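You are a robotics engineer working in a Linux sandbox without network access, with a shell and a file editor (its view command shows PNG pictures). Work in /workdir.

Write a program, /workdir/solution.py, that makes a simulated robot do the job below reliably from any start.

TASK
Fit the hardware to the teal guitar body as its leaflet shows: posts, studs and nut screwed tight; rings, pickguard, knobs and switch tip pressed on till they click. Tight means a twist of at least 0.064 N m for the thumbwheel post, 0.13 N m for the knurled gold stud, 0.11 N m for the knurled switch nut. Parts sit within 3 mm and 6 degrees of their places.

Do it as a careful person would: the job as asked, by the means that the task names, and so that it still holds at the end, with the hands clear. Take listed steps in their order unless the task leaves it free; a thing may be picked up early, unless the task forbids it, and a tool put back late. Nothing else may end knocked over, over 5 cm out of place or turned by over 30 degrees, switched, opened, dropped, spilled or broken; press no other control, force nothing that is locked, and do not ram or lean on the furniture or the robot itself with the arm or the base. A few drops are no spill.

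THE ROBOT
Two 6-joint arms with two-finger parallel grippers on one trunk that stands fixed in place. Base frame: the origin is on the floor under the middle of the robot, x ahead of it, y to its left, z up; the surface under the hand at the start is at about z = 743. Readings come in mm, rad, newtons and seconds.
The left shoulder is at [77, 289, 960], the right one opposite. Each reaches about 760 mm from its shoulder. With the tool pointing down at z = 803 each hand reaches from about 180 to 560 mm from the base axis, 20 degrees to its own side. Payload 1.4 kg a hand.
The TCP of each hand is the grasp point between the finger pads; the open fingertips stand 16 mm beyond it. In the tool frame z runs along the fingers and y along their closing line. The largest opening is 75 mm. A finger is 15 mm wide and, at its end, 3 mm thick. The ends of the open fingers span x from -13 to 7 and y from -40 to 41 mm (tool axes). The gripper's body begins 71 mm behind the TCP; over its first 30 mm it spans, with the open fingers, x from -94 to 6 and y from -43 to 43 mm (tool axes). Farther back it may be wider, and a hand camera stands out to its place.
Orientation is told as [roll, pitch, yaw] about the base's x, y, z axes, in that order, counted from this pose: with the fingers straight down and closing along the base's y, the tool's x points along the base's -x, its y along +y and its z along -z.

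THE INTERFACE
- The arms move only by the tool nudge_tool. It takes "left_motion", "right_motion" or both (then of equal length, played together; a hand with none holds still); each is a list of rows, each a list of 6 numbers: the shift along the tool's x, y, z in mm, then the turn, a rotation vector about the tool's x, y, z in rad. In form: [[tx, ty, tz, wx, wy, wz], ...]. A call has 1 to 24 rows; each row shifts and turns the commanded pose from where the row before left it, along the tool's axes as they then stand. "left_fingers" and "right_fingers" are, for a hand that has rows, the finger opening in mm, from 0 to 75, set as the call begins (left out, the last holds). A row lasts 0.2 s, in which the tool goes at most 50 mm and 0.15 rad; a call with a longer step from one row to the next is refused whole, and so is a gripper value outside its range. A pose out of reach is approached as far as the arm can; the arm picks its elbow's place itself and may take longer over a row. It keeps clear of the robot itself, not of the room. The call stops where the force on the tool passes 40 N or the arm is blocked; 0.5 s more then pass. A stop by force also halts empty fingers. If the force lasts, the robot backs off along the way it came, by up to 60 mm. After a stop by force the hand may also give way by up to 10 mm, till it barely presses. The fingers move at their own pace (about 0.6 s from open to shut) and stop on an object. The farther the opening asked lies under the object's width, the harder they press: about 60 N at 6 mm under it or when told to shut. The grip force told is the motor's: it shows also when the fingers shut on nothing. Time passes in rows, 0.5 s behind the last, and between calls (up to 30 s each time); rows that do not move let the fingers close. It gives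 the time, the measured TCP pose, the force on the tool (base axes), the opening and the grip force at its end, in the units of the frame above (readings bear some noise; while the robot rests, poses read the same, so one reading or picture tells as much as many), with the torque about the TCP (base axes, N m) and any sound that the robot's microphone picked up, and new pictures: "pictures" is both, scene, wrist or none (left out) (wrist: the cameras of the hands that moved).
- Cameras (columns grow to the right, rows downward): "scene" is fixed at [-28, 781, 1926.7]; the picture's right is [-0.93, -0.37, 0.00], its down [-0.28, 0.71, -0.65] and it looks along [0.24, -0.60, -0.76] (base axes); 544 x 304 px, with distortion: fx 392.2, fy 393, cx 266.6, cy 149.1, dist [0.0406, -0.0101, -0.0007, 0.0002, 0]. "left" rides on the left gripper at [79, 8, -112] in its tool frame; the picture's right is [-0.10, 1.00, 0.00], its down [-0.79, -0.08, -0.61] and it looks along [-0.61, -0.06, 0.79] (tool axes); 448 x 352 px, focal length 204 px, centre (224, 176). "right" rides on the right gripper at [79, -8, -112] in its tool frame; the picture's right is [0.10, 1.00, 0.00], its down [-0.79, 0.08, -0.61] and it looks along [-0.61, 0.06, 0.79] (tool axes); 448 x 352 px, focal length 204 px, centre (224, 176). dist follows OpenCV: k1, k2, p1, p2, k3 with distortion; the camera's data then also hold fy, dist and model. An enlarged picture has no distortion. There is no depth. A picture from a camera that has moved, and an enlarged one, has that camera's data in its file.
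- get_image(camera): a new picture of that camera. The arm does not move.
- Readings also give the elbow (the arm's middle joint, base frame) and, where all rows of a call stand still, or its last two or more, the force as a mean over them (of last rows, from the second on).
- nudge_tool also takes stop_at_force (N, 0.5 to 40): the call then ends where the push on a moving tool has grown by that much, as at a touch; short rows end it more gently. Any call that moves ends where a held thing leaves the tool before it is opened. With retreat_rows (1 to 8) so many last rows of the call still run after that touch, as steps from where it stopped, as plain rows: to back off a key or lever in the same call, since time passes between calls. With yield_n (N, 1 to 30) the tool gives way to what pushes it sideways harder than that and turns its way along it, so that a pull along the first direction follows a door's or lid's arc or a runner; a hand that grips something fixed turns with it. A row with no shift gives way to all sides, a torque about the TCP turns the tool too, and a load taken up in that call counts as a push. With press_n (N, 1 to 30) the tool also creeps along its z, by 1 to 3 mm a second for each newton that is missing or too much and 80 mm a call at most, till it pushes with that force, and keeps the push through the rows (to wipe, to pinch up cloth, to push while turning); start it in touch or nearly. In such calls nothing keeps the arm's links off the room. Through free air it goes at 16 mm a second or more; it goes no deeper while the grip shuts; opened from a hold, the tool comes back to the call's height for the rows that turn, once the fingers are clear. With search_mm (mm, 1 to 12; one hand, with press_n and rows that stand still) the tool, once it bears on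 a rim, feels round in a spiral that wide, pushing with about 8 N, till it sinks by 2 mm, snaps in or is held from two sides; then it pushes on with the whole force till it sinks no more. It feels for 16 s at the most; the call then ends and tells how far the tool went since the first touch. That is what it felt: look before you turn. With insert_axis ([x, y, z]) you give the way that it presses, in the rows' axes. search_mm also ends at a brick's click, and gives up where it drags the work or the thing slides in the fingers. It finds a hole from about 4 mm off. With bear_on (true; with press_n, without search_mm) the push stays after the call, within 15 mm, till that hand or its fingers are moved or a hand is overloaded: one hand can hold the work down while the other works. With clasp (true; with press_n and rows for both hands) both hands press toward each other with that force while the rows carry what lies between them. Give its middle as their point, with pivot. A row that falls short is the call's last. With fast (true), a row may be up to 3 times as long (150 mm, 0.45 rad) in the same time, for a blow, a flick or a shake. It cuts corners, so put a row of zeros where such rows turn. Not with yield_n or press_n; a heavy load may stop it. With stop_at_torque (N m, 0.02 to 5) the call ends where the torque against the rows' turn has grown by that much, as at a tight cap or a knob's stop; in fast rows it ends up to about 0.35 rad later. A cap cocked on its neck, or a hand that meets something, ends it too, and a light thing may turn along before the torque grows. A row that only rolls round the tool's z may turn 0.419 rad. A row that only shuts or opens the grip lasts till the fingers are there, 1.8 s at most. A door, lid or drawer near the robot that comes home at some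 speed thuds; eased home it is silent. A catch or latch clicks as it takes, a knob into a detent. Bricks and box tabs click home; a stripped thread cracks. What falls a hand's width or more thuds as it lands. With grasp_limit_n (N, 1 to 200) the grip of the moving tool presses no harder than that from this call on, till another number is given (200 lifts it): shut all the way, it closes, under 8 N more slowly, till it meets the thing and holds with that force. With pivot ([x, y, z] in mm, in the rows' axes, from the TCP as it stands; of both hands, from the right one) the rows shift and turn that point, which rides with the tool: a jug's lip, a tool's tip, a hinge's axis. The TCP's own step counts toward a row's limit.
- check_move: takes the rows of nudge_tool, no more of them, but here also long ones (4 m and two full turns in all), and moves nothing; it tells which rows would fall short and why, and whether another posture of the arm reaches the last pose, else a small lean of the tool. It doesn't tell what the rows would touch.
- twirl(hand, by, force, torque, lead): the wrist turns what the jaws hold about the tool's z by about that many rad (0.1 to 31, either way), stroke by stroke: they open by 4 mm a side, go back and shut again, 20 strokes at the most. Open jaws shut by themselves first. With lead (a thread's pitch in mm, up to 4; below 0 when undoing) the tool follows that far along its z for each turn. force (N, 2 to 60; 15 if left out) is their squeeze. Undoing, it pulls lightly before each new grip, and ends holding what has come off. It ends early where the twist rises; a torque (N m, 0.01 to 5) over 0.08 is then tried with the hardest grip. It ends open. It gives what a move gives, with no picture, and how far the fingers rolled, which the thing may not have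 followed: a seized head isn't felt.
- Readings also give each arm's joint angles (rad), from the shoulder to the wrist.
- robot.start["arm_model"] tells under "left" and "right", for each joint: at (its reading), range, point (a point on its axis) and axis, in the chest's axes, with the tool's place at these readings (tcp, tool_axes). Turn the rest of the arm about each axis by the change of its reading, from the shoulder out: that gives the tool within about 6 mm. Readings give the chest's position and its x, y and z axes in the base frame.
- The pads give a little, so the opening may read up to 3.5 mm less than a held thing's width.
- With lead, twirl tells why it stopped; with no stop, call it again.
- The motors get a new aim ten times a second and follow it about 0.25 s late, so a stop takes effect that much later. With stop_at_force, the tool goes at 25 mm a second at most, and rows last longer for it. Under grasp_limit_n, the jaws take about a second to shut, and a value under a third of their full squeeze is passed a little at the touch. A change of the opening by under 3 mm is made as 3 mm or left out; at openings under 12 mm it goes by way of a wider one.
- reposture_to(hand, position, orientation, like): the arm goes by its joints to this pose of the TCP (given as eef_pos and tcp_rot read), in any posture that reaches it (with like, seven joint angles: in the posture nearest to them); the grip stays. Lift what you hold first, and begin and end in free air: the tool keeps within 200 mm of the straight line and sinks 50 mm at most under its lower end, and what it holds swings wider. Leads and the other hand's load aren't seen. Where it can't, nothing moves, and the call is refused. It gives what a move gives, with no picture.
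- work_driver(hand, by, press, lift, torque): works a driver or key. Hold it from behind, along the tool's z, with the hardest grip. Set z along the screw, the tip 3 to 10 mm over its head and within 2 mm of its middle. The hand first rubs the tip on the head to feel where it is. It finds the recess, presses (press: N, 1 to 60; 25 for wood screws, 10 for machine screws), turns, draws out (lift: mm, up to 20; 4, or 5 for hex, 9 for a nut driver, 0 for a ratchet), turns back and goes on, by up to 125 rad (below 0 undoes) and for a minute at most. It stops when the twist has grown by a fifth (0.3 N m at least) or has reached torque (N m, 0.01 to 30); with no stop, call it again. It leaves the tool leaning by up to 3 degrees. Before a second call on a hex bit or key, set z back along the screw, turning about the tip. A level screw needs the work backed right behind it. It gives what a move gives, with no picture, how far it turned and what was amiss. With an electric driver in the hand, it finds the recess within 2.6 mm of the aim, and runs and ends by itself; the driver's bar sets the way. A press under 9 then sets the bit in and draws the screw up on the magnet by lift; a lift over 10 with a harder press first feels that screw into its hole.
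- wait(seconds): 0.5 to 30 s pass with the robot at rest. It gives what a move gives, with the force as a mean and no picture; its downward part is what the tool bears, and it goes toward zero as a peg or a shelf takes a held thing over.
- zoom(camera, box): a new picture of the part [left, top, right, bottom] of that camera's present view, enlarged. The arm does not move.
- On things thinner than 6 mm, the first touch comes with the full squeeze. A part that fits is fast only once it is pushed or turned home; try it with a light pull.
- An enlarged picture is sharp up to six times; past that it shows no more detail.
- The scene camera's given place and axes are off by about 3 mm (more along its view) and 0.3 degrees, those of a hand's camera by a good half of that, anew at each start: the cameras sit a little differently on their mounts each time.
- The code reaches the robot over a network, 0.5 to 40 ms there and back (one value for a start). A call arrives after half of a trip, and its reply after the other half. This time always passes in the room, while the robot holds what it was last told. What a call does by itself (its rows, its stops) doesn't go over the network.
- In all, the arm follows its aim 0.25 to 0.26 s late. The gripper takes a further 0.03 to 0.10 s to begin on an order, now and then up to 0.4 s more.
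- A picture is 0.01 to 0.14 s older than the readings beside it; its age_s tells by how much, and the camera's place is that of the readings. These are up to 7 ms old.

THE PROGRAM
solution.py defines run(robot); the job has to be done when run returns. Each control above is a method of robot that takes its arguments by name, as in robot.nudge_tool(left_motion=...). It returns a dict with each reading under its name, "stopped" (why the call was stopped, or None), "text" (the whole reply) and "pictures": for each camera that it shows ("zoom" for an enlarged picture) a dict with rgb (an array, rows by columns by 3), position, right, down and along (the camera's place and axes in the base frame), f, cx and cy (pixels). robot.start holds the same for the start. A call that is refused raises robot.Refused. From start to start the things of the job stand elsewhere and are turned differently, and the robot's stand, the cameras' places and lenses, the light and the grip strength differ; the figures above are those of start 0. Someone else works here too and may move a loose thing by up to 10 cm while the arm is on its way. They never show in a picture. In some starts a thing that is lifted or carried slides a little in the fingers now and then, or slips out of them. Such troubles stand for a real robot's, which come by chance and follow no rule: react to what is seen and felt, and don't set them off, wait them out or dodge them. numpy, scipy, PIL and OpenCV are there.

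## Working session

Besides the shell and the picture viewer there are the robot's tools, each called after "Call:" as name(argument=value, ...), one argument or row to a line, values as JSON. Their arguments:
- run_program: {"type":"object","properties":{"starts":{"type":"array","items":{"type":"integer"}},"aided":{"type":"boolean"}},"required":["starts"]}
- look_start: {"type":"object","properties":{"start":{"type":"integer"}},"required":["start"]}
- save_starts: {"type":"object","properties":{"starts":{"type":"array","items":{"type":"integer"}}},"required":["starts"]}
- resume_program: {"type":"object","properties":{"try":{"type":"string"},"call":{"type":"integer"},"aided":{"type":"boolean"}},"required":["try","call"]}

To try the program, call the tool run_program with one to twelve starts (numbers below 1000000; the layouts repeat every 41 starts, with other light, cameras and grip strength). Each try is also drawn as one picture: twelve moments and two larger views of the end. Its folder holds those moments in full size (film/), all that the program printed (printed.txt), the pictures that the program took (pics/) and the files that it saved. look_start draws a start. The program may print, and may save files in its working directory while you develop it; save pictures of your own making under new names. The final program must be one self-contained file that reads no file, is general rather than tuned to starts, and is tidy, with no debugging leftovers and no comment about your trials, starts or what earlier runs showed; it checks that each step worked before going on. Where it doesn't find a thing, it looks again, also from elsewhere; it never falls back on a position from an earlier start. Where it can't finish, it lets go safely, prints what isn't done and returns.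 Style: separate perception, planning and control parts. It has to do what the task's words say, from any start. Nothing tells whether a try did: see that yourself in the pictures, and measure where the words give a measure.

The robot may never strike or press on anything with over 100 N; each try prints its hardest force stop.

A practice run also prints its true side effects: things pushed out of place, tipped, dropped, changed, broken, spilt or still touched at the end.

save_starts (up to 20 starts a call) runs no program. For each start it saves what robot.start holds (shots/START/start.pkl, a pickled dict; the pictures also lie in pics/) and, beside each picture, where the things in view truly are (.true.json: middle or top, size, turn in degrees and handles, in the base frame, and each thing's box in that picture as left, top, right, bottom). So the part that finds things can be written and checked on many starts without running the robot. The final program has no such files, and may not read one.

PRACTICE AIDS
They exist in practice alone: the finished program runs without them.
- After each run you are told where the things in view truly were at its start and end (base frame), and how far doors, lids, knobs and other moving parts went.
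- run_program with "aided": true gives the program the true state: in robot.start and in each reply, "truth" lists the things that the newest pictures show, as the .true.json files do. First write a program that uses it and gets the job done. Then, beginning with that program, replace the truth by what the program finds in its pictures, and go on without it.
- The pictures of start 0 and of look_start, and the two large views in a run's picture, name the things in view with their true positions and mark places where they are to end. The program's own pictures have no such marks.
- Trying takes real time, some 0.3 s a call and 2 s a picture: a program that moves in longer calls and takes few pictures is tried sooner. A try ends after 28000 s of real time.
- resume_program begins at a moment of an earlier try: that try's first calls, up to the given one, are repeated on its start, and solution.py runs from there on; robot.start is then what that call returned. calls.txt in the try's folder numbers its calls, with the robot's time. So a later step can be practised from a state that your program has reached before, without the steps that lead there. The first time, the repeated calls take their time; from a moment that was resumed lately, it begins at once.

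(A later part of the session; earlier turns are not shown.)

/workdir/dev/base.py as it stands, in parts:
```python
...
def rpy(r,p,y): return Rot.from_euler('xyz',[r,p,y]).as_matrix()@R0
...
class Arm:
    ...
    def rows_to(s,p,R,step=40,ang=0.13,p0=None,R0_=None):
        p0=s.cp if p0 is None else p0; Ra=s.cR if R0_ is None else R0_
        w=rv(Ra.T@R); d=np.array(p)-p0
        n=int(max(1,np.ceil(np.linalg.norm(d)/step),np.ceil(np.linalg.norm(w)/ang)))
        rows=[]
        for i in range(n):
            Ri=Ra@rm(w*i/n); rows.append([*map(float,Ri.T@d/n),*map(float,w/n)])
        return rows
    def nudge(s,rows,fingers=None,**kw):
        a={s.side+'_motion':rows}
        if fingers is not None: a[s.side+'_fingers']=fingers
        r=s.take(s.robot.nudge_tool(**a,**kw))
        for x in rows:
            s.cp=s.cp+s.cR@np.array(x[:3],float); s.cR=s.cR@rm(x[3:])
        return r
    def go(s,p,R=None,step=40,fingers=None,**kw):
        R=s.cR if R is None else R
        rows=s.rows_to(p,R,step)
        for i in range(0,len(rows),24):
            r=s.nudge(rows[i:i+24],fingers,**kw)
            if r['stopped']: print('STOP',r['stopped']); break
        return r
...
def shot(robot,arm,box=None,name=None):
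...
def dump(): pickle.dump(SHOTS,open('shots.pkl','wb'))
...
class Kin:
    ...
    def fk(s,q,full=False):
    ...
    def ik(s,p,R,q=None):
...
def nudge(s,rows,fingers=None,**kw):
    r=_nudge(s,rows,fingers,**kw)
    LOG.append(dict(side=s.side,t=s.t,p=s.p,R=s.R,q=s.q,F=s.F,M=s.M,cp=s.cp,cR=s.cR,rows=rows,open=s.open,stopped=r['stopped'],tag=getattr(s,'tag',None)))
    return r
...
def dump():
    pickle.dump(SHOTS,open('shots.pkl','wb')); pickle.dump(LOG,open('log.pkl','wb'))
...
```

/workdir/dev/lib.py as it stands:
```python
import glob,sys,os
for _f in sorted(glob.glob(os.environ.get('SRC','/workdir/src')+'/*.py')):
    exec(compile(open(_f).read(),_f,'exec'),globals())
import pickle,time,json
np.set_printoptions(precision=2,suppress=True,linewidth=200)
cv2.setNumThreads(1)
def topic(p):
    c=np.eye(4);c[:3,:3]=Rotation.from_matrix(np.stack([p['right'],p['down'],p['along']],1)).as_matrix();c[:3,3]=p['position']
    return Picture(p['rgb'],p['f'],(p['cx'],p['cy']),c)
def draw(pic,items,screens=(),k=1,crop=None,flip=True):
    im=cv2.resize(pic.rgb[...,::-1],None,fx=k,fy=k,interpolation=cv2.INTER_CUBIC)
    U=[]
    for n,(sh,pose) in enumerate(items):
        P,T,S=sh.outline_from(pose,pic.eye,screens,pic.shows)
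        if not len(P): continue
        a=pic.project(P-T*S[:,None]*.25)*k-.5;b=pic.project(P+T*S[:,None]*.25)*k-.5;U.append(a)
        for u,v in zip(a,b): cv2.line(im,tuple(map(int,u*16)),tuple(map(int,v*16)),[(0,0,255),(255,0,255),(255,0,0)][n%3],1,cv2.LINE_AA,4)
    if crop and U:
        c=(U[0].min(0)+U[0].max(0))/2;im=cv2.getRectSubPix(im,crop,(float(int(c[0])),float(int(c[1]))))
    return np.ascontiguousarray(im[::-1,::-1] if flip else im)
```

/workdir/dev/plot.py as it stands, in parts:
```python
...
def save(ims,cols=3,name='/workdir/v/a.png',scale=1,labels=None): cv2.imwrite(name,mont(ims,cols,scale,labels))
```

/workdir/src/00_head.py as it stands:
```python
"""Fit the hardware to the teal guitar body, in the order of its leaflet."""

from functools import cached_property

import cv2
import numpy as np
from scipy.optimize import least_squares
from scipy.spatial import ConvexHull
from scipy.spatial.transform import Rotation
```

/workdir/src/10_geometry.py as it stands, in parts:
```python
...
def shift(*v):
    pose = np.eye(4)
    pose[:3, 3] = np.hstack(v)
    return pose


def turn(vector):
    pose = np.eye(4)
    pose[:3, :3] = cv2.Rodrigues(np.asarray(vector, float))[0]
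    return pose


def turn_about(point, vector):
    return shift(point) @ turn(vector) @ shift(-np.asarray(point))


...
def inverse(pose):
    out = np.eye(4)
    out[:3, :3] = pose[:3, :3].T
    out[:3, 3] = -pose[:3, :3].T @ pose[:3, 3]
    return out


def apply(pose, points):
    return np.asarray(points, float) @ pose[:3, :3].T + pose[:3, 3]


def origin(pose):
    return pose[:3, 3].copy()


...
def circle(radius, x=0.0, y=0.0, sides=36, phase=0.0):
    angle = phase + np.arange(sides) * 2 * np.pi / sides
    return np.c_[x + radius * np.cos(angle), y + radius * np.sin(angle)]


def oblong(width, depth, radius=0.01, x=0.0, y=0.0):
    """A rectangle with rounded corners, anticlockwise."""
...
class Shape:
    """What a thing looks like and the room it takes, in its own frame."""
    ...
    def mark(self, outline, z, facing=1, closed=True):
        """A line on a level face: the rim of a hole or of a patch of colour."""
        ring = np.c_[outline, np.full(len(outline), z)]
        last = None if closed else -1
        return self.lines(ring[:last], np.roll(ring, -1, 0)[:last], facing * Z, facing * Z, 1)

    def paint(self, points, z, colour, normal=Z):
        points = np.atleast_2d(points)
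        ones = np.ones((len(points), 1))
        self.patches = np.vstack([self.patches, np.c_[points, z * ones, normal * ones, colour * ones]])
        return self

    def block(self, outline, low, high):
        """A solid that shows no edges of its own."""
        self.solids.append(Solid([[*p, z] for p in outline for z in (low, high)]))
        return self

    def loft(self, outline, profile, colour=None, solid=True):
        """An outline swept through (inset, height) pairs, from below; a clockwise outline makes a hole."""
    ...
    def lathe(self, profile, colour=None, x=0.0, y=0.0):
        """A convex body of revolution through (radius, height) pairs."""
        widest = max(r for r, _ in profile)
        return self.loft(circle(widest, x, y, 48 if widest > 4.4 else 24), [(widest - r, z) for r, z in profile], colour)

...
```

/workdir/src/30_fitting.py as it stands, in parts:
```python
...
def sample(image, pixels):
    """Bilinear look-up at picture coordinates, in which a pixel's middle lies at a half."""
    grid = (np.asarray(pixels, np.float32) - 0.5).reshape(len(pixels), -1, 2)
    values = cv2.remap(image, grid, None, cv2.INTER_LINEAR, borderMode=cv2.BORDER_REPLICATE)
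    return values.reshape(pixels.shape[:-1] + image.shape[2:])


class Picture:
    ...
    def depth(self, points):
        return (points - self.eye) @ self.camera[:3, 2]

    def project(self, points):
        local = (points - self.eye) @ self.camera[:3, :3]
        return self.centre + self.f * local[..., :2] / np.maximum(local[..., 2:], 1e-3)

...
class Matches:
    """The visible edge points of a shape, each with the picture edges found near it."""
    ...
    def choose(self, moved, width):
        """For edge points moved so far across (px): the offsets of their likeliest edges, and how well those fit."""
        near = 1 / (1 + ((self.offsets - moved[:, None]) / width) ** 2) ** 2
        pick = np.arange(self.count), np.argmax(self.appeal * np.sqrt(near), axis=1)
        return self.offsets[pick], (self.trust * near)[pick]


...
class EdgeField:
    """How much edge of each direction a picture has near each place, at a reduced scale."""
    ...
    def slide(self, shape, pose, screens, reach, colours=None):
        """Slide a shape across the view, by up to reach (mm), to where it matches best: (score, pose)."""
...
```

```bash
cd /workdir; cat > src/20_models.py <<'E'
# =====================================================================================================
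# THE THINGS: each part has its origin in the middle of its foot and its z up, as it is fitted
# =====================================================================================================

GREEN, CREAM, GOLD, AMBER, BLACK, STEEL, TEAL = range(7)

# The body's frame: on its top, in the middle pickup cavity; x toward the neck.
POST_HOLES = [(-102.3, 37), (-102.3, -37)]
STUD_HOLES = [(-151.2, 41), (-151.2, -41)]
CAVITIES = [(-56, 0), (0, 0), (56, 0)]
GUARD_PINS = [(-7.3, -70.7), (66.6, -70.7)]
TONE_POTS = [(-127.4, -80.2), (-175.9, -98.7)]
VOLUME_POTS = [(-75.0, -98.4), (-120.8, -127.0)]
SWITCH = (116.0, 84.0)
BODY_RIM = [(161, 29.5), (151.4, 32.4), (143.8, 36.3), (142.3, 46), (151.4, 57.5), (165.3, 64.8), (171.3, 75.4),
            (169.5, 93.5), (156.2, 109.0), (129.6, 119.3), (100.2, 121.4), (79.0, 116.5), (55.7, 105.6), (31.5, 97.5),
            (10.6, 97.5), (-17.6, 107.2), (-50.9, 130.8), (-82.6, 145.6), (-117.8, 150.1), (-156.2, 142.3),
            (-191.3, 119.9), (-214.6, 86.9), (-228.2, 42.7), (-231.2, 0), (-228.2, -43.3), (-217.0, -83.8),
            (-194.6, -119.3), (-164.7, -141.4), (-125.0, -151.7), (-89.3, -148.9), (-58.1, -136.2), (-28.2, -113.5),
            (-4.5, -101.4), (17.6, -98.7), (40, -103), (59.3, -111.1), (78, -118), (100, -120), (119, -114.5),
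            (128.6, -98.7), (125.3, -82.6), (112.6, -66.9), (107.8, -55.1), (116.5, -40.3), (135.0, -33.3),
            (152, -32.5), (160, -30)]


def body_rim():
    along = np.r_[0, np.cumsum(np.linalg.norm(np.diff(BODY_RIM, axis=0), axis=1))]
    return CubicSpline(along, BODY_RIM)(np.linspace(0, along[-1], 500))


def body_shape():
    s = Shape(1.5).mark(body_rim(), 0, closed=False)
    s.mark(np.array([(160, 27.3), (88.1, 27.3), (88.1, -27.3), (160, -27.3)]), 0, closed=False)
    for place in CAVITIES:
        s.mark(oblong(38.0, 70.0, 2.0, *place), 0)
    for place in POST_HOLES:
        s.mark(circle(6.0, *place), 0.2).mark(circle(3.2, *place), 0.2)
    for place in STUD_HOLES:
        s.lathe([(6.3, 0), (6.3, 3.0)], None, *place).mark(circle(4.0, *place), 3.0)
    for place in GUARD_PINS:
        s.lathe([(6.1, 0), (6.1, 5.0)], None, *place)
        s.lathe([(2.4, 5.0), (2.4, 9.0), (1.4, 10.0)], None, *place)
    for place in TONE_POTS + VOLUME_POTS:
        s.loft(circle(7.0, *place, 6, np.pi / 6), [(0, 0), (0, 2.5)])
        s.lathe([(3.1, 2.5), (3.1, 14.0), (1.9, 15.2)], None, *place)
    s.lathe([(6.2, 0), (6.2, 9.1), (4.6, 10.6)], None, *SWITCH)
    return s.lathe([(1.85, 10.6), (1.85, 26.0), (1.0, 27.0)], None, *SWITCH)


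def post_shape():
    s = Shape().lathe([(2.0, 0), (2.9, 0.9), (2.9, 8.0)]).lathe([(8.5, 8.0), (8.5, 17.0)])
    return s.lathe([(1.8, 17.0), (1.8, 29.0), (0.9, 30.0)]).paint(circle(5, sides=12), 17, STEEL)


def stud_shape():
    s = Shape().lathe([(2.5, 0), (3.5, 1.0), (3.5, 16.0)], GOLD)
    s.lathe([(9.5, 16.0), (9.5, 24.0), (6, 25.3), (1, 25.9)], GOLD)
    return s.paint(circle(4, sides=12), 26, GOLD)


def knob_shape(colour):
    s = Shape().lathe([(12.5, 0), (12.5, 13.5), (10.5, 15.3)], colour).mark(circle(7.0), 15.5)
    return s.paint(circle(9, sides=12), 15.3, colour).paint(circle(4, sides=8), 15.5, STEEL)


def washer_shape(radius, bore, height, colour):
    s = Shape().lathe([(radius, 0), (radius, height)]).mark(circle(bore), height).mark(circle(bore), 0, -1)
    return s.paint(circle((radius + bore) / 2, sides=16), height, colour)


def nut_shape():
    return washer_shape(9.2, 6.2, 6.0, STEEL)


def plate_shape():
    return washer_shape(17, 6.4, 3.0, CREAM)


def tip_shape():
    s = Shape().lathe([(5.0, 0), (5.1, 14.0), (4.4, 16.5), (2.7, 18.0)], CREAM)
    return s.paint(circle(1, sides=4), 18.0, CREAM)


def tailpiece_shape():
    s = Shape().loft(oblong(18.0, 60.0, 2), [(0, 0), (0, 11.5), (0.3, 12.7), (1.1, 13.6), (2.4, 14.0)], GOLD)
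    for y in (-41, 41):
        s.lathe([(11, 0), (11, 8.0)], None, 0, y).mark(circle(6.8, 0, y), 8.0).paint(circle(9, 0, y, 6), 8.0, GOLD)
    return s.paint([(0, y) for y in range(-24, 25, 6)], 14.0, GOLD)


def bridge_shape():
    s = Shape().loft(oblong(14.0, 88.0, 6.9), [(0, 0), (0, 9.0)])
    for y in (-37, 37):
        s.mark(circle(2.5, 0, y, 24), 9.0).paint(circle(5, 0, y, 6), 9.0, STEEL)
    return s.block(oblong(3, 58), 9.0, 12).paint([(0, y) for y in (-26, -16, -5, 5, 16, 26)], 12, GOLD)


def humbucker_shape(colour):
    s = Shape(1.5).loft(oblong(37.0, 69.0, 3.0), [(0, 0), (0, 2.0)])
    if colour == STEEL:
        s.loft(oblong(36.6, 68.6, 2.6), [(0, 2.0), (0, 20.6), (0.3, 21.6), (1.0, 22.3), (2.1, 22.6)])
    else:
        s.loft(oblong(35.0, 67.0, 6.0), [(0, 2.0), (0, 20.0)], BLACK)
        for x in (-9.1, 9.1):
            s.loft(oblong(18.0, 68.0, 8.7, x), [(0, 20.0), (0, 22.6)])
    for x in (-9.1, 9.1):
        for k in range(-5, 6, 2):
            s.mark(circle(2.4, x, k * 5.1, 12), 23)
        s.paint([(x, k * 5.1) for k in range(-4, 5, 2)] * 2, 22.6, colour)
    return s


def ring_shape():
    s = Shape(1.5).loft(oblong(46.0, 90, 3.0), [(0, 0), (0, 7.5)], solid=False)
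    s.loft(oblong(38.0, 70.0, 2.0)[::-1], [(0, 0), (0, 7.5)], solid=False)
    for sign in (-1, 1):
        s.block(oblong(4, 86, x=21 * sign), 0, 7.5).block(oblong(42, 10, y=40 * sign), 0, 7.5)
        s.paint([(21 * sign, y) for y in range(-30, 31, 12)] + [(x, 40 * sign) for x in (-10, 0, 10)], 7.5, CREAM)
    return s


def pickguard_shape():
    rim = np.array([(-59.5, -15.0), (-56.6, -18.0), (-34.0, -21.2), (43.8, -12.9), (47.3, -10.1), (59.5, 9.6),
                    (56.4, 18.6), (53.5, 20.5), (-55.0, 20.5), (-58.0, 17.0)])
    s = Shape(1.5).mark(rim, 3).block(rim, 0, 3)
    for x in (-36.0, 37.0):
        s.mark(circle(2.7, x, 1.0, 24), 3)
    return s.paint([(x, y) for x in range(-48, 50, 19) for y in (-8, 12)], 3, CREAM)
E
sed -i 's/^from scipy.optimize/from scipy.interpolate import CubicSpline\nfrom scipy.optimize/' src/00_head.py
cat > dev/dims.py <<'E'
from lib import *; import lib,re,inspect
def tune(src,call,views,sigma=1.0,iters=(5,3,3,2),fixed=(),tie=None):
    """views: list of [pictures, pose, screens]; float literals in src are free"""
    lits=[l for l in dict.fromkeys(re.findall(r'(?<![\w.])\d+\.\d+',src)) if l not in fixed]
    x0=np.array([float(l) for l in lits]);x=x0.copy()
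    code=compile(re.sub(r'(?<![\w.])\d+\.\d+',lambda m:'_x[%d]'%lits.index(m[0]) if m[0] in lits else m[0],src),'m','exec')
    def build(x,c):
        g=dict(vars(lib));g['_x']=x;exec(code,g);return eval(c,g)
    n=len(x)
    for reach in iters:
        sh={};D={}
        for c in set(v[3] if len(v)>3 else call for v in views):
            sh[c]=build(x,c);d=[]
            for i in range(n):
                for e in (1e-4,-1e-4):
                    s2=build(x+np.eye(n)[i]*e,c)
                    if len(s2.edges)==len(sh[c].edges): d.append((s2.edges[:,:3]-sh[c].edges[:,:3])/e);break
                else: d.append(sh[c].edges[:,:3]*0)
            D[c]=np.array(d)
        from scipy.spatial import cKDTree
        N=n+6*len(views);Js=[];Ms=[]
        for k,v in enumerate(views):
            c=v[3] if len(v)>3 else call
            m=Matches(sh[c],v[1],v[0],v[2],reach)
            if not m.count: continue
            idx=cKDTree(sh[c].edges[:,:3]).query(apply(inverse(v[1]),m.points))[1]
            J=np.zeros((m.count,N));J[:,:n]=np.einsum('pij,ij->ip',D[c][:,idx],m.slopes@v[1][:3,:3])
            J[:,n+6*k:n+6*k+6]=np.c_[m.slopes,np.cross(m.points-origin(v[1]),m.slopes)];Js.append(J);Ms.append(m)
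        pr=np.r_[np.full(n,sigma**-2*30),np.tile(tie or [.1]*3+[300]*3,len(views))];st=np.zeros(N);off=np.r_[x-x0,np.zeros(N-n)]
        for w in np.geomspace(reach,1.2,4):
            H=np.diag(pr);b=-pr*off
            for m,J in zip(Ms,Js):
                o,wt=m.choose(J@st,w);W=J.T*wt*m.span/3;H=H+W@J;b=b+W@o
            st=np.linalg.solve(H,b)
        x+=st[:n]
        for k,v in enumerate(views):
            d=st[n+6*k:n+6*k+6];v[1]=shift(d[:3])@turn_about(origin(v[1]),d[3:])@v[1]
    new=re.sub(r'(?<![\w.])\d+\.\d+',lambda m:'%.2f'%x[lits.index(m[0])] if m[0] in lits else m[0],src)
    return dict(zip(lits,x.round(2).tolist())),(lambda c=call:build(x,c)),new
def locate(sh,pose,pic,reach=15,yaws=(0,),screens=(),loose=(8,.06)):
    ppm=pic.f/pic.depth(origin(pose))
    F=EdgeField(pic,min(40/sh.radius,2.5)/ppm)
    c=max((F.slide(sh,turn_about(origin(pose),Z*y)@pose,screens,reach) for y in yaws),key=lambda r:r[0])
    return fit(sh,c[1],[pic],screens,loose,reaches=(12,8,4,3))
E
cd dev; cat > d1.py <<'E'
from dims import *; from plot import save
G=pickle.load(open('G8.pkl','rb'));G7=pickle.load(open('G7.pkl','rb'))
for k in G7: G['o'+k]=G7[k]
d=np.radians
jobs=[('post_shape','post_shape()',[(n,574,321,0) for n in 'post0 post1 post2 opost2'.split()]),
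('stud_shape','stud_shape()',[(n,556,190,0) for n in 'stud0 stud1 stud2'.split()]),
('knob_shape','knob_shape(AMBER)',[(n,493,350,0) for n in 'amber0 amber1 amber2 oamber2'.split()]),
('nut_shape','nut_shape()',[(n,452,220,0) for n in 'nut0 nut1 nut2'.split()]),
('tip_shape','tip_shape()',[(n,305,376,0) for n in 'tip0 tip1'.split()]),
('plate_shape','plate_shape()',[(n,331,-552,0) for n in 'plate1 plate2'.split()]),
('tailpiece_shape','tailpiece_shape()',[(n,509,235,-4) for n in 'tail0 tail1 tail2'.split()]),
('bridge_shape','bridge_shape()',[(n,438,449,-37) for n in 'bridge0 bridge1 bridge2'.split()]),
('ring_shape','ring_shape()',[(n,336,-484,-83) for n in 'ring1 ring2'.split()]+[('ring2',383,-382,-92)]),
('pickguard_shape','pickguard_shape()',[(n,483,-435,-95) for n in 'guard0 guard1 guard2'.split()]),
('humbucker_shape','',[('cream1',285,-396,-27,'CREAM'),('cream2',285,-396,-27,'CREAM'),('silver1',222,-523,-96,'STEEL'),('black1',222,-523,-96,'STEEL'),('black1',209,-427,20,'BLACK')])]
ims=[];lab=[]
for fn,call,vs in jobs:
    V=[]
    for v in vs:
        c=call or 'humbucker_shape(%s)'%v[4]; sh=eval(c); pic=topic(G[v[0]])
        t=time.time();s=locate(sh,shift(v[1],v[2],754 if 'guard' in fn else 740)@turn(Z*d(v[3])),pic,25);t=time.time()-t
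        V.append([[pic],s.pose,(),c])
    x,b,new=tune(inspect.getsource(eval(fn)),call,V,fixed=('1.5',))
    print(fn,x,'%.2fs'%t)
    for v,n in zip(V,vs):
        s=fit(b(v[3]),v[1],v[0]);print('   ',n[0],origin(s.pose),np.degrees(s.pose[:2,2]),'%.2f'%s.support)
        k=min(2,110/(b(v[3]).radius*v[0][0].f/v[0][0].depth(origin(s.pose))))
        ims.append(draw(v[0][0],[(b(v[3]),s.pose)],k=k,crop=(240,220)));lab.append(n[0])
save(ims,7,labels=lab)
E
python3 d1.py
```

```text
post_shape {'2.0': 1.93, '2.9': 2.95, '0.9': 0.98, '8.0': 9.01, '8.5': 8.56, '17.0': 16.95, '1.8': 1.97, '29.0': 28.75, '30.0': 29.93} 0.02s
    post0 [577.67 326.53 745.19] [-3.45 -0.58] 0.82
    post1 [579.52 326.11 747.37] [-3.81 -0.34] 0.85
    post2 [577.17 322.1  757.22] [-4.12  0.65] 0.77
    opost2 [576.96 331.63 746.12] [-2.56 -0.97] 0.78
stud_shape {'2.5': 2.51, '3.5': 3.28, '1.0': 0.69, '16.0': 16.44, '9.5': 9.2, '24.0': 23.9, '25.3': 25.3, '25.9': 25.9} 0.02s
    stud0 [555.34 186.19 751.55] [-3.43  0.68] 0.87
    stud1 [558.19 190.68 753.41] [-3.78  0.91] 0.85
    stud2 [551.55 186.47 761.6 ] [-4.05  2.01] 0.88
knob_shape {'12.5': 12.3, '13.5': 13.68, '10.5': 10.74, '15.3': 15.19, '7.0': 7.01, '15.5': 15.46} 0.02s
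    amber0 [496.72 354.68 742.83] [-3.41 -0.95] 0.95
    amber1 [496.45 352.76 746.63] [-3.67 -1.12] 0.87
    amber2 [493.84 354.45 757.94] [-4.49  0.28] 0.92
    oamber2 [493.53 365.67 741.19] [-2.07 -1.31] 0.92
nut_shape {'9.2': 9.14, '6.2': 5.89, '6.0': 6.55} 0.02s
    nut0 [453.05 214.96 747.63] [-3.44  1.22] 0.87
    nut1 [452.71 212.38 751.9 ] [-3.31  0.8 ] 0.92
    nut2 [446.58 219.43 761.63] [-3.64  1.9 ] 0.89
tip_shape {'5.0': 5.02, '5.1': 5.07, '14.0': 14.21, '4.4': 4.48, '16.5': 16.29, '2.7': 2.87, '18.0': 17.98} 0.02s
    tip0 [308.3  386.83 747.44] [-3.74 -1.95] 0.87
    tip1 [310.21 383.11 750.57] [-3.16 -3.42] 0.74
plate_shape {'6.4': 6.36, '3.0': 3.0} 0.02s
    plate1 [ 322.62 -545.42  742.94] [1.04 0.47] 0.98
    plate2 [ 321.79 -549.6   738.54] [ 0.3  -0.29] 0.98
tailpiece_shape {'18.0': 17.08, '60.0': 60.06, '11.5': 11.5, '0.3': -0.27, '12.7': 11.86, '1.1': 1.12, '13.6': 13.59, '2.4': 2.4, '14.0': 14.0, '8.0': 6.95, '6.8': 6.32} 0.03s
    tail0 [514.22 230.83 740.59] [-6.71 -0.29] 0.81
    tail1 [513.56 233.27 743.38] [-4.5   0.43] 0.74
    tail2 [514.99 233.33 755.74] [-5.39  1.56] 0.76
bridge_shape {'14.0': 14.0, '88.0': 88.17, '6.9': 6.81, '9.0': 8.97, '2.5': 2.34} 0.02s
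    bridge0 [443.22 456.48 739.97] [-10.78   3.61] 0.98
    bridge1 [437.52 469.49 733.8 ] [ 12.7  -23.24] 0.89
    bridge2 [438.29 458.33 758.31] [-4.91  0.46] 0.87
ring_shape {'46.0': 46.09, '3.0': 3.16, '7.5': 7.94, '38.0': 37.96, '70.0': 70.03, '2.0': 2.03} 0.03s
    ring1 [ 331.08 -479.7   742.63] [0.97 0.37] 0.99
    ring2 [ 328.42 -482.7   740.34] [0.36 0.06] 0.99
    ring2 [ 380.9  -383.76  739.98] [0.35 0.13] 0.99
pickguard_shape {'59.5': 59.79, '15.0': 15.03, '56.6': 56.63, '18.0': 17.79, '34.0': 34.05, '21.2': 21.06, '43.8': 43.94, '12.9': 12.93, '47.3': 47.33, '10.1': 10.18, '9.6': 9.2, '56.4': 56.36, '18.6': 18.64, '53.5': 53.54, '20.5': 20.61, '55.0': 55.09, '58.0': 58.12, '17.0': 17.1, '36.0': 35.67, '37.0': 36.35, '2.7': 2.35, '1.0': 0.95} 0.02s
    guard0 [ 479.46 -431.55  757.59] [-0.68  1.32] 0.97
    guard1 [ 477.63 -438.43  759.43] [1.69 1.27] 0.97
    guard2 [ 479.48 -431.41  748.59] [ 0.03 -1.86] 0.97
humbucker_shape {'37.0': 36.44, '69.0': 68.25, '3.0': 3.12, '2.0': 3.28, '36.6': 36.21, '68.6': 69.16, '2.6': 2.62, '20.6': 20.6, '0.3': -0.27, '21.6': 20.93, '1.0': 0.23, '22.3': 22.28, '2.1': 2.1, '22.6': 22.61, '35.0': 35.09, '67.0': 67.26, '6.0': 6.08, '20.0': 19.96, '9.1': 9.53, '18.0': 18.37, '68.0': 68.84, '8.7': 8.11, '2.4': 2.54, '5.1': 5.09} 0.04s
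    cream1 [ 283.34 -396.2   739.68] [1.21 0.98] 0.91
    cream2 [ 278.95 -401.74  741.71] [0.4  1.04] 0.86
    silver1 [ 212.94 -522.93  739.48] [ 1.31 -0.24] 0.85
    black1 [ 212.69 -524.63  738.66] [1.39 0.01] 0.81
    black1 [ 205.81 -425.05  740.6 ] [0.74 0.35] 0.85
```

View /workdir/v/a.png

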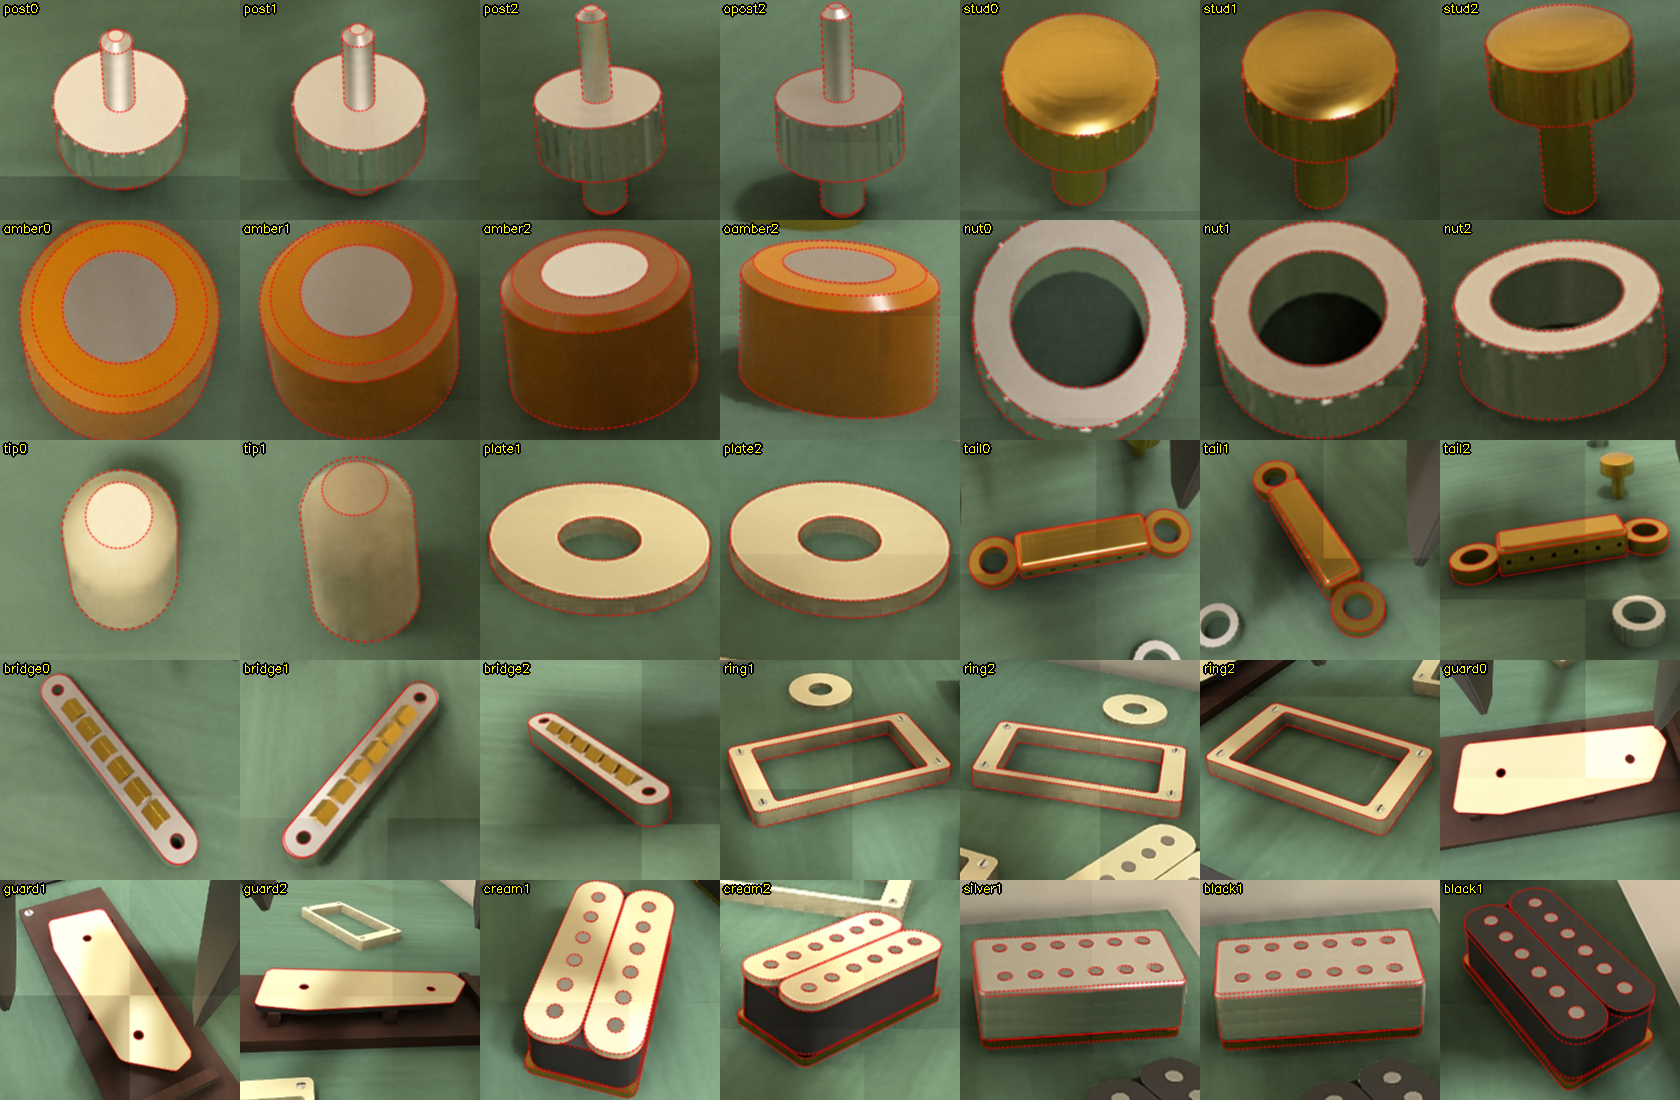

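```bash
cd /workdir/dev; python3 - <<'E'
from lib import *; from plot import save
G=pickle.load(open('G8.pkl','rb'))
def tool(p):
    T=np.eye(4);T[:3,:3]=p['R'];T[:3,3]=p['p'];return T
for side in ('left','right'):
    M=np.array([inverse(tool(p))@topic(p).camera for k,p in G.items() if p['cam']==side])
    np.set_printoptions(precision=4);print(side,np.median(M,0),M.std(0)[:3,3])
# picture rectified onto the plane of each finger's inner face (x right, z down), and onto the plane x=5
ims=[]
def grid(im,x0,z0,k,st=5):
    for x in range(-100,100,st):
        u=int((x-x0)*k); 
        for z in range(-80,40,st): cv2.circle(im,(u,int((z-z0)*k)),1,(0,0,255),-1)
        if x%10==0: cv2.putText(im,str(x),(u-8,10),0,.35,(0,255,255))
    for z in range(-80,40,10): cv2.putText(im,str(z),(0,int((z-z0)*k)+3),0,.35,(0,255,255))
    return im
gam=lambda im:(255*(im/255.)**.6).astype(np.uint8)[...,::-1].copy()
p=G['fin75'];pic=topic(p);T=tool(p);k=8
for s in (1,-1):
    x,z=np.meshgrid(np.arange(-30,20,1/k),np.arange(-45,25,1/k))
    ims.append(grid(gam(sample(pic.rgb,pic.project(apply(T,np.stack([x,0*x+37.5*s,z],-1))))),-30,-45,k))
p=G['fin0'];pic=topic(p);T=tool(p)
x,z=np.meshgrid(np.arange(-25,25,1/k),np.arange(-45,25,1/k))
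ims.append(grid(gam(sample(pic.rgb,pic.project(apply(T,np.stack([0*x+5,x,z],-1))))),-25,-45,k))
p=G['side0_0'];pic=topic(p);T=np.eye(4);T[:3,3],T[:3,:3],_=p['other'];k=4
x,z=np.meshgrid(np.arange(-80,20,1/k),np.arange(-100,40,1/k))
ims.append(grid(gam(sample(pic.rgb,pic.project(apply(T,np.stack([x,0*x-3,z],-1))))),-80,-100,k,10))
save(ims,4)
E
```

```text
left [[  -0.0979   -0.787    -0.609    79.2851]
 [   0.9952   -0.0776   -0.06      8.0756]
 [  -0.0002   -0.612     0.7909 -111.8906]
 [   0.        0.        0.        1.    ]] [0.3807 0.2187 0.2519]
right [[   0.0967   -0.7871   -0.6091   78.9395]
 [   0.9953    0.0769    0.059    -7.1575]
 [   0.0001   -0.612     0.7909 -113.1703]
 [   0.        0.        0.        1.    ]] [0.7047 0.8342 0.2216]Traceback (most recent call last):
  File "<stdin>", line 25, in <module>
KeyError: 'other'
```

View /workdir/v/a.png

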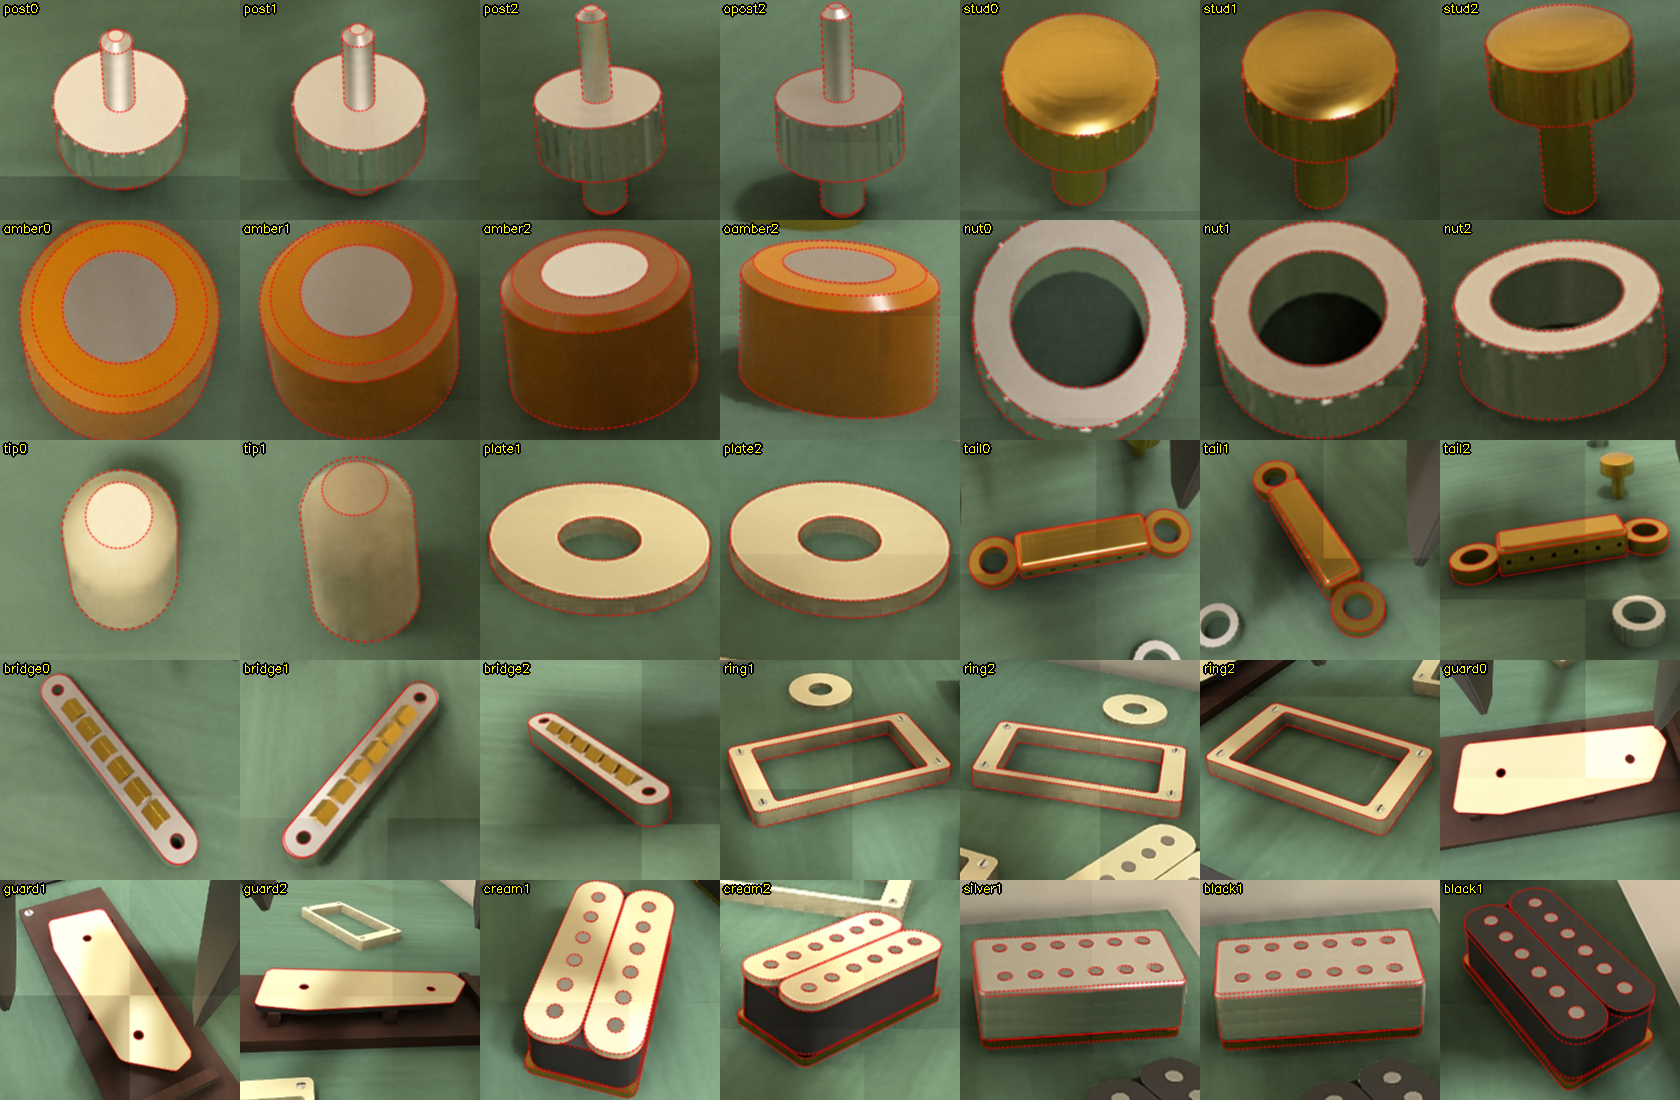

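```bash
cd /workdir/dev; rm ../v/a.png; python3 - <<'E'
from lib import *; from plot import save
G=pickle.load(open('G8.pkl','rb'))
def tool(p):
    T=np.eye(4);T[:3,:3]=p['R'];T[:3,3]=p['p'];return T
print([(k,origin(inverse(tool(p))@topic(p).camera).round(1).tolist()) for k,p in G.items() if p['cam']=='right' and k[0]=='F'][8:20])
ims=[]
def grid(im,x0,z0,k,st=5):
    for x in range(-100,100,st):
        u=int((x-x0)*k); 
        for z in range(-80,40,st): cv2.circle(im,(u,int((z-z0)*k)),1,(0,0,255),-1)
        if x%10==0: cv2.putText(im,str(x),(u-8,10),0,.35,(0,255,255))
    for z in range(-80,40,10): cv2.putText(im,str(z),(0,int((z-z0)*k)+3),0,.35,(0,255,255))
    return im
gam=lambda im:(255*(im/255.)**.6).astype(np.uint8)[...,::-1].copy()
p=G['fin75'];pic=topic(p);T=tool(p);k=8
for s in (1,-1):
    x,z=np.meshgrid(np.arange(-30,20,1/k),np.arange(-45,25,1/k))
    ims.append(grid(gam(sample(pic.rgb,pic.project(apply(T,np.stack([x,0*x+37.5*s,z],-1))))),-30,-45,k))
p=G['fin0'];pic=topic(p);T=tool(p)
x,z=np.meshgrid(np.arange(-25,25,1/k),np.arange(-45,25,1/k))
ims.append(grid(gam(sample(pic.rgb,pic.project(apply(T,np.stack([0*x+5,x,z],-1))))),-25,-45,k))
p=G['side0_0'];pic=topic(p);T=np.eye(4);T[:3,3],T[:3,:3],_=G['Fside0_0']['other'];k=4
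x,z=np.meshgrid(np.arange(-80,20,1/k),np.arange(-100,40,1/k))
ims.append(grid(gam(sample(pic.rgb,pic.project(apply(T,np.stack([x,0*x-3,z],-1))))),-80,-100,k,10))
save(ims,4)
E
```

```text
[('Fguard0', [79.7, -7.3, -112.8]), ('Fguard1', [78.9, -6.3, -113.1]), ('Fguard2', [79.3, -7.5, -113.6]), ('Fswitch0', [79.9, -7.2, -113.2]), ('Fswitch1', [78.7, -6.7, -113.2]), ('Fswitch2', [79.4, -7.1, -113.5]), ('Fpin0', [79.6, -6.7, -113.2]), ('Fpin1', [78.4, -7.0, -113.1]), ('Fpot0', [78.9, -6.5, -113.3]), ('Fpot1', [78.3, -7.4, -113.2]), ('Fpot2', [78.4, -6.4, -112.8]), ('Fbush0', [79.3, -6.6, -113.2])]
```

View /workdir/v/a.png

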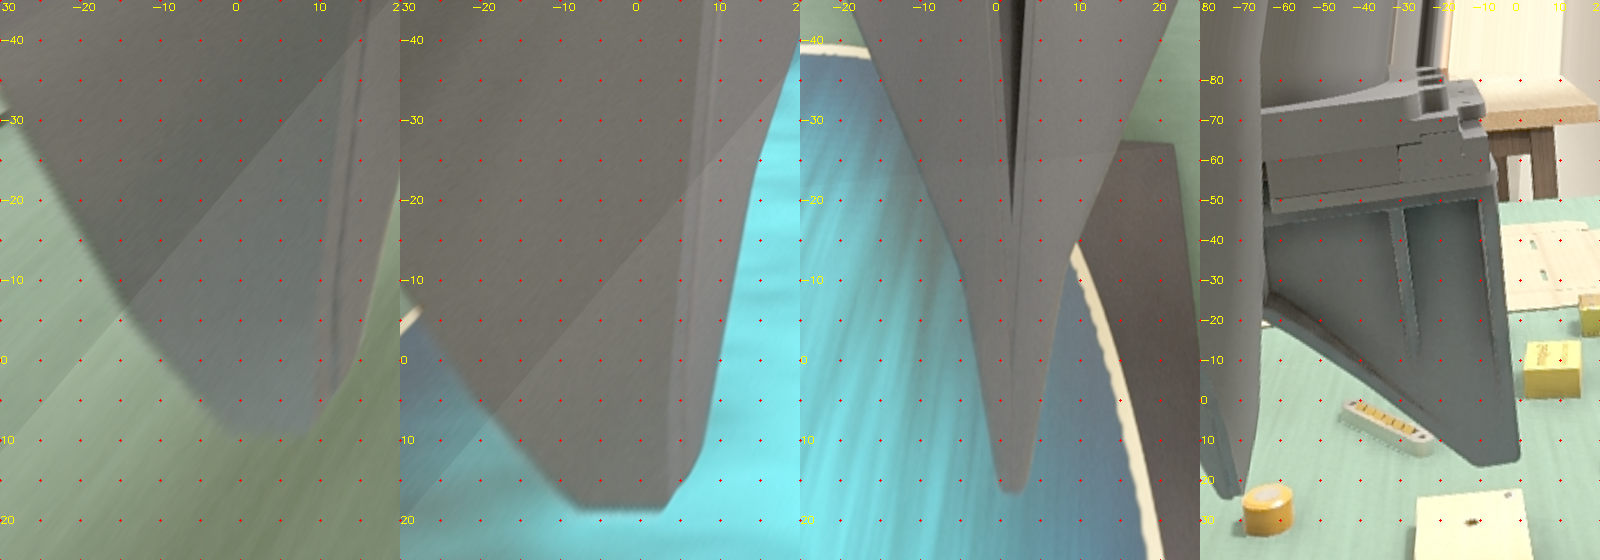

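```bash
cd /workdir; cat > solution.py <<'E'
import sys; sys.path.insert(0,'/workdir/dev')
from base import *
def run(robot):
    out=open('notes.txt','w'); T0=time.time()
    def say(*a): print(*a,file=out,flush=True)
    say('begin',T0)
    rng=np.random.default_rng(1)
    g=np.array([t['centre'] for t in robot.start['truth'] if 'guard' in t['name']][0])+[-115,306,30]
    pickle.dump((robot.start,g),open('start.pkl','wb'))
    a=Arm(robot,'right'); l=Arm(robot,'left')
    a.k=Kin(robot.start,'right'); l.k=Kin(robot.start,'left')
    def safe(arm,p,R):
        p=np.array(p,float)
        q=arm.k.ik(p,R)
        if q is None or q[2]<.4 or q[3]>1.4 or abs(q[5])>1.9: return False
        if arm.k.fk(q,True)[3][:,1].min()<-470: return False
        c=robot.check_move(**{arm.side+'_motion':arm.rows_to(p,R,40,.2)})
        if 'short' in c['text']: return False
        r=arm.go(p,R); return True
    def snap(arm,name):
        for b in ([0,0,224,176],[224,0,448,176]): shot(robot,arm,b)['name']=name
    safe(l,[330,350,950],rpy(0,0,0)); safe(a,[330,-320,950],rpy(0,0,0))
    for arm,sy in ((a,-300),(l,300)):
        n=0
        while n<26:
            p=g+[rng.uniform(-100,110),rng.uniform(-150,200),rng.uniform(60,170)]
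            yaw=rng.uniform(-2,2); pit=rng.uniform(-.7,.3)
            look=p[:2]+np.array([np.cos(yaw),np.sin(yaw)])*(-pit*150)
            if np.linalg.norm(look-g[:2]-[0,40])>140: continue
            if safe(arm,p,rpy(rng.uniform(-.3,.3),pit,yaw)): snap(arm,'pose'); n+=1
        safe(arm,g+[0,0 if arm is a else 130,80],rpy(0,0,.4 if arm is a else -.8))
        q0=arm.k.ik(arm.cp,arm.cR)
        if arm is a:
          for j in range(6):
            for d in [40,30,20,10,0,-10,-20,-40,-30,-20,-10,0,10,20,0]:
                arm.go(*arm.k.fk(q0+np.eye(6)[j]*d*1e-3)); snap(arm,'j%d'%j)
        else:
            band=np.array([5,16,11,7,8,10])*1e-3
            for i in range(14):
                q=q0+rng.normal(size=6)*.008; rows=[];p,R=arm.cp,arm.cR
                for m in ([1.5,-1.4,1.2,-1.05,.9,-.75,.6,-.45,0] if i%2 else [1.3,1.3,-1.15,-1.15,1,1,-.85,-.85,.7,.7,-.55,-.55,0]):
                    p1,R1=arm.k.fk(q+m*band*[1,1,-1,1,1,1]); rows+=arm.rows_to(p1,R1,p0=p,R0_=R); p,R=p1,R1
                arm.nudge(rows); snap(arm,'dither%d'%(i%2))
        safe(arm,[330,sy,950],rpy(0,0,0))
    say('end',time.time())
    dump()
E
```

```text
(no output)
```

Call:
run_program(
  starts=[2,4],
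  aided=true,
)

```text
start 2: the program ran to its end; ended at 310 s after 1163 calls; force stops 0; side effects: none; picture: runs/009_start2/film.png
truly, at the start (base frame, mm): cream humbucker middle [243.0, -538.0, 751.0], turned 46.0 degrees; silver humbucker middle [257.0, -460.0, 751.0], turned 84.0 degrees; black humbucker middle [214.0, -632.0, 751.0], turned -169.0 degrees; saddle bridge middle [487.0, 80.0, 746.0], turned -60.0 degrees; gold tailpiece middle [349.0, 303.0, 747.0], turned -37.0 degrees; round switch plate middle [394.0, -560.0, 746.0], turned -158.0 degrees; thumbwheel post middle [247.0, 211.0, 755.0], turned -153.0 degrees; thumbwheel post middle [450.0, 198.0, 755.0], turned -109.0 degrees; knurled gold stud middle [628.0, 120.0, 753.0], turned 104.0 degrees; knurled gold stud middle [234.0, 164.0, 753.0], turned 67.0 degrees; pickup ring middle [607.0, -468.0, 744.0], turned -55.0 degrees; pickup ring middle [380.0, -548.0, 744.0], turned -119.0 degrees; pickup ring middle [377.0, -662.0, 744.0], turned 84.0 degrees; cream pickguard middle [486.0, -515.0, 755.0], turned -90.0 degrees; amber volume knob middle [532.0, 302.0, 748.0], turned 174.0 degrees; amber volume knob middle [469.0, 142.0, 748.0], turned -126.0 degrees
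truly, at the end (base frame, mm): cream humbucker middle [243.0, -538.0, 751.0], turned 46.0 degrees; silver humbucker middle [257.0, -460.0, 751.0], turned 84.0 degrees; black humbucker middle [214.0, -632.0, 751.0], turned -169.0 degrees; saddle bridge middle [487.0, 80.0, 746.0], turned -60.0 degrees; gold tailpiece middle [349.0, 303.0, 747.0], turned -37.0 degrees; round switch plate middle [394.0, -560.0, 746.0], turned -158.0 degrees; thumbwheel post middle [247.0, 211.0, 755.0], turned -153.0 degrees; thumbwheel post middle [450.0, 198.0, 755.0], turned -109.0 degrees; knurled gold stud middle [628.0, 120.0, 753.0], turned 104.0 degrees; knurled gold stud middle [234.0, 164.0, 753.0], turned 67.0 degrees; pickup ring middle [607.0, -468.0, 744.0], turned -55.0 degrees; pickup ring middle [380.0, -548.0, 744.0], turned -119.0 degrees; pickup ring middle [377.0, -662.0, 744.0], turned 84.0 degrees; cream pickguard middle [486.0, -515.0, 755.0], turned -90.0 degrees; amber volume knob middle [532.0, 302.0, 748.0], turned 174.0 degrees; amber volume knob middle [469.0, 142.0, 748.0], turned -126.0 degrees
STOP stopped in row 12 (left hand): the arm was blocked; the commanded pose is now the measured one
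STOP stopped in row 4 (left hand): the arm was blocked; the commanded pose is now the measured one

start 4: the program ran to its end; ended at 274 s after 530 calls; force stops 0; side effects: none; picture: runs/009_start4/film.png
truly, at the start (base frame, mm): cream humbucker middle [276.0, -596.0, 751.0], turned -176.0 degrees; silver humbucker middle [275.0, -392.0, 751.0], turned 87.0 degrees; black humbucker middle [299.0, -502.0, 751.0], turned -56.0 degrees; saddle bridge middle [320.0, 284.0, 746.0], turned 73.0 degrees; gold tailpiece middle [558.0, 189.0, 747.0], turned 101.0 degrees; round switch plate middle [646.0, -556.0, 741.0], turned 149.0 degrees; thumbwheel post middle [478.0, 159.0, 755.0], turned 27.0 degrees; knurled gold stud middle [392.0, 362.0, 753.0], turned 88.0 degrees; knurled gold stud middle [334.0, 201.0, 753.0], turned 66.0 degrees; pickup ring middle [428.0, -428.0, 744.0], turned -97.0 degrees; pickup ring middle [433.0, -511.0, 744.0], turned -85.0 degrees; pickup ring middle [394.0, -587.0, 744.0], turned 101.0 degrees; cream pickguard middle [545.0, -467.0, 755.0], turned -90.0 degrees; amber volume knob middle [759.0, 118.0, 748.0], turned -143.0 degrees; amber volume knob middle [524.0, 301.0, 748.0], turned -159.0 degrees; black tone knob middle [321.0, 346.0, 748.0], turned 8.0 degrees
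truly, at the end (base frame, mm): cream humbucker middle [276.0, -596.0, 751.0], turned -176.0 degrees; silver humbucker middle [275.0, -392.0, 751.0], turned 87.0 degrees; black humbucker middle [299.0, -502.0, 751.0], turned -56.0 degrees; saddle bridge middle [320.0, 284.0, 746.0], turned 73.0 degrees; gold tailpiece middle [558.0, 189.0, 747.0], turned 101.0 degrees; round switch plate middle [646.0, -556.0, 741.0], turned 149.0 degrees; thumbwheel post middle [604.0, 105.0, 755.0], turned 96.0 degrees; thumbwheel post middle [478.0, 159.0, 755.0], turned 27.0 degrees; knurled gold stud middle [392.0, 362.0, 753.0], turned 88.0 degrees; knurled gold stud middle [334.0, 201.0, 753.0], turned 66.0 degrees; pickup ring middle [428.0, -428.0, 744.0], turned -97.0 degrees; pickup ring middle [433.0, -511.0, 744.0], turned -85.0 degrees; pickup ring middle [394.0, -587.0, 744.0], turned 101.0 degrees; cream pickguard middle [545.0, -467.0, 755.0], turned -90.0 degrees; amber volume knob middle [759.0, 118.0, 748.0], turned -143.0 degrees; amber volume knob middle [524.0, 301.0, 748.0], turned -159.0 degrees
```

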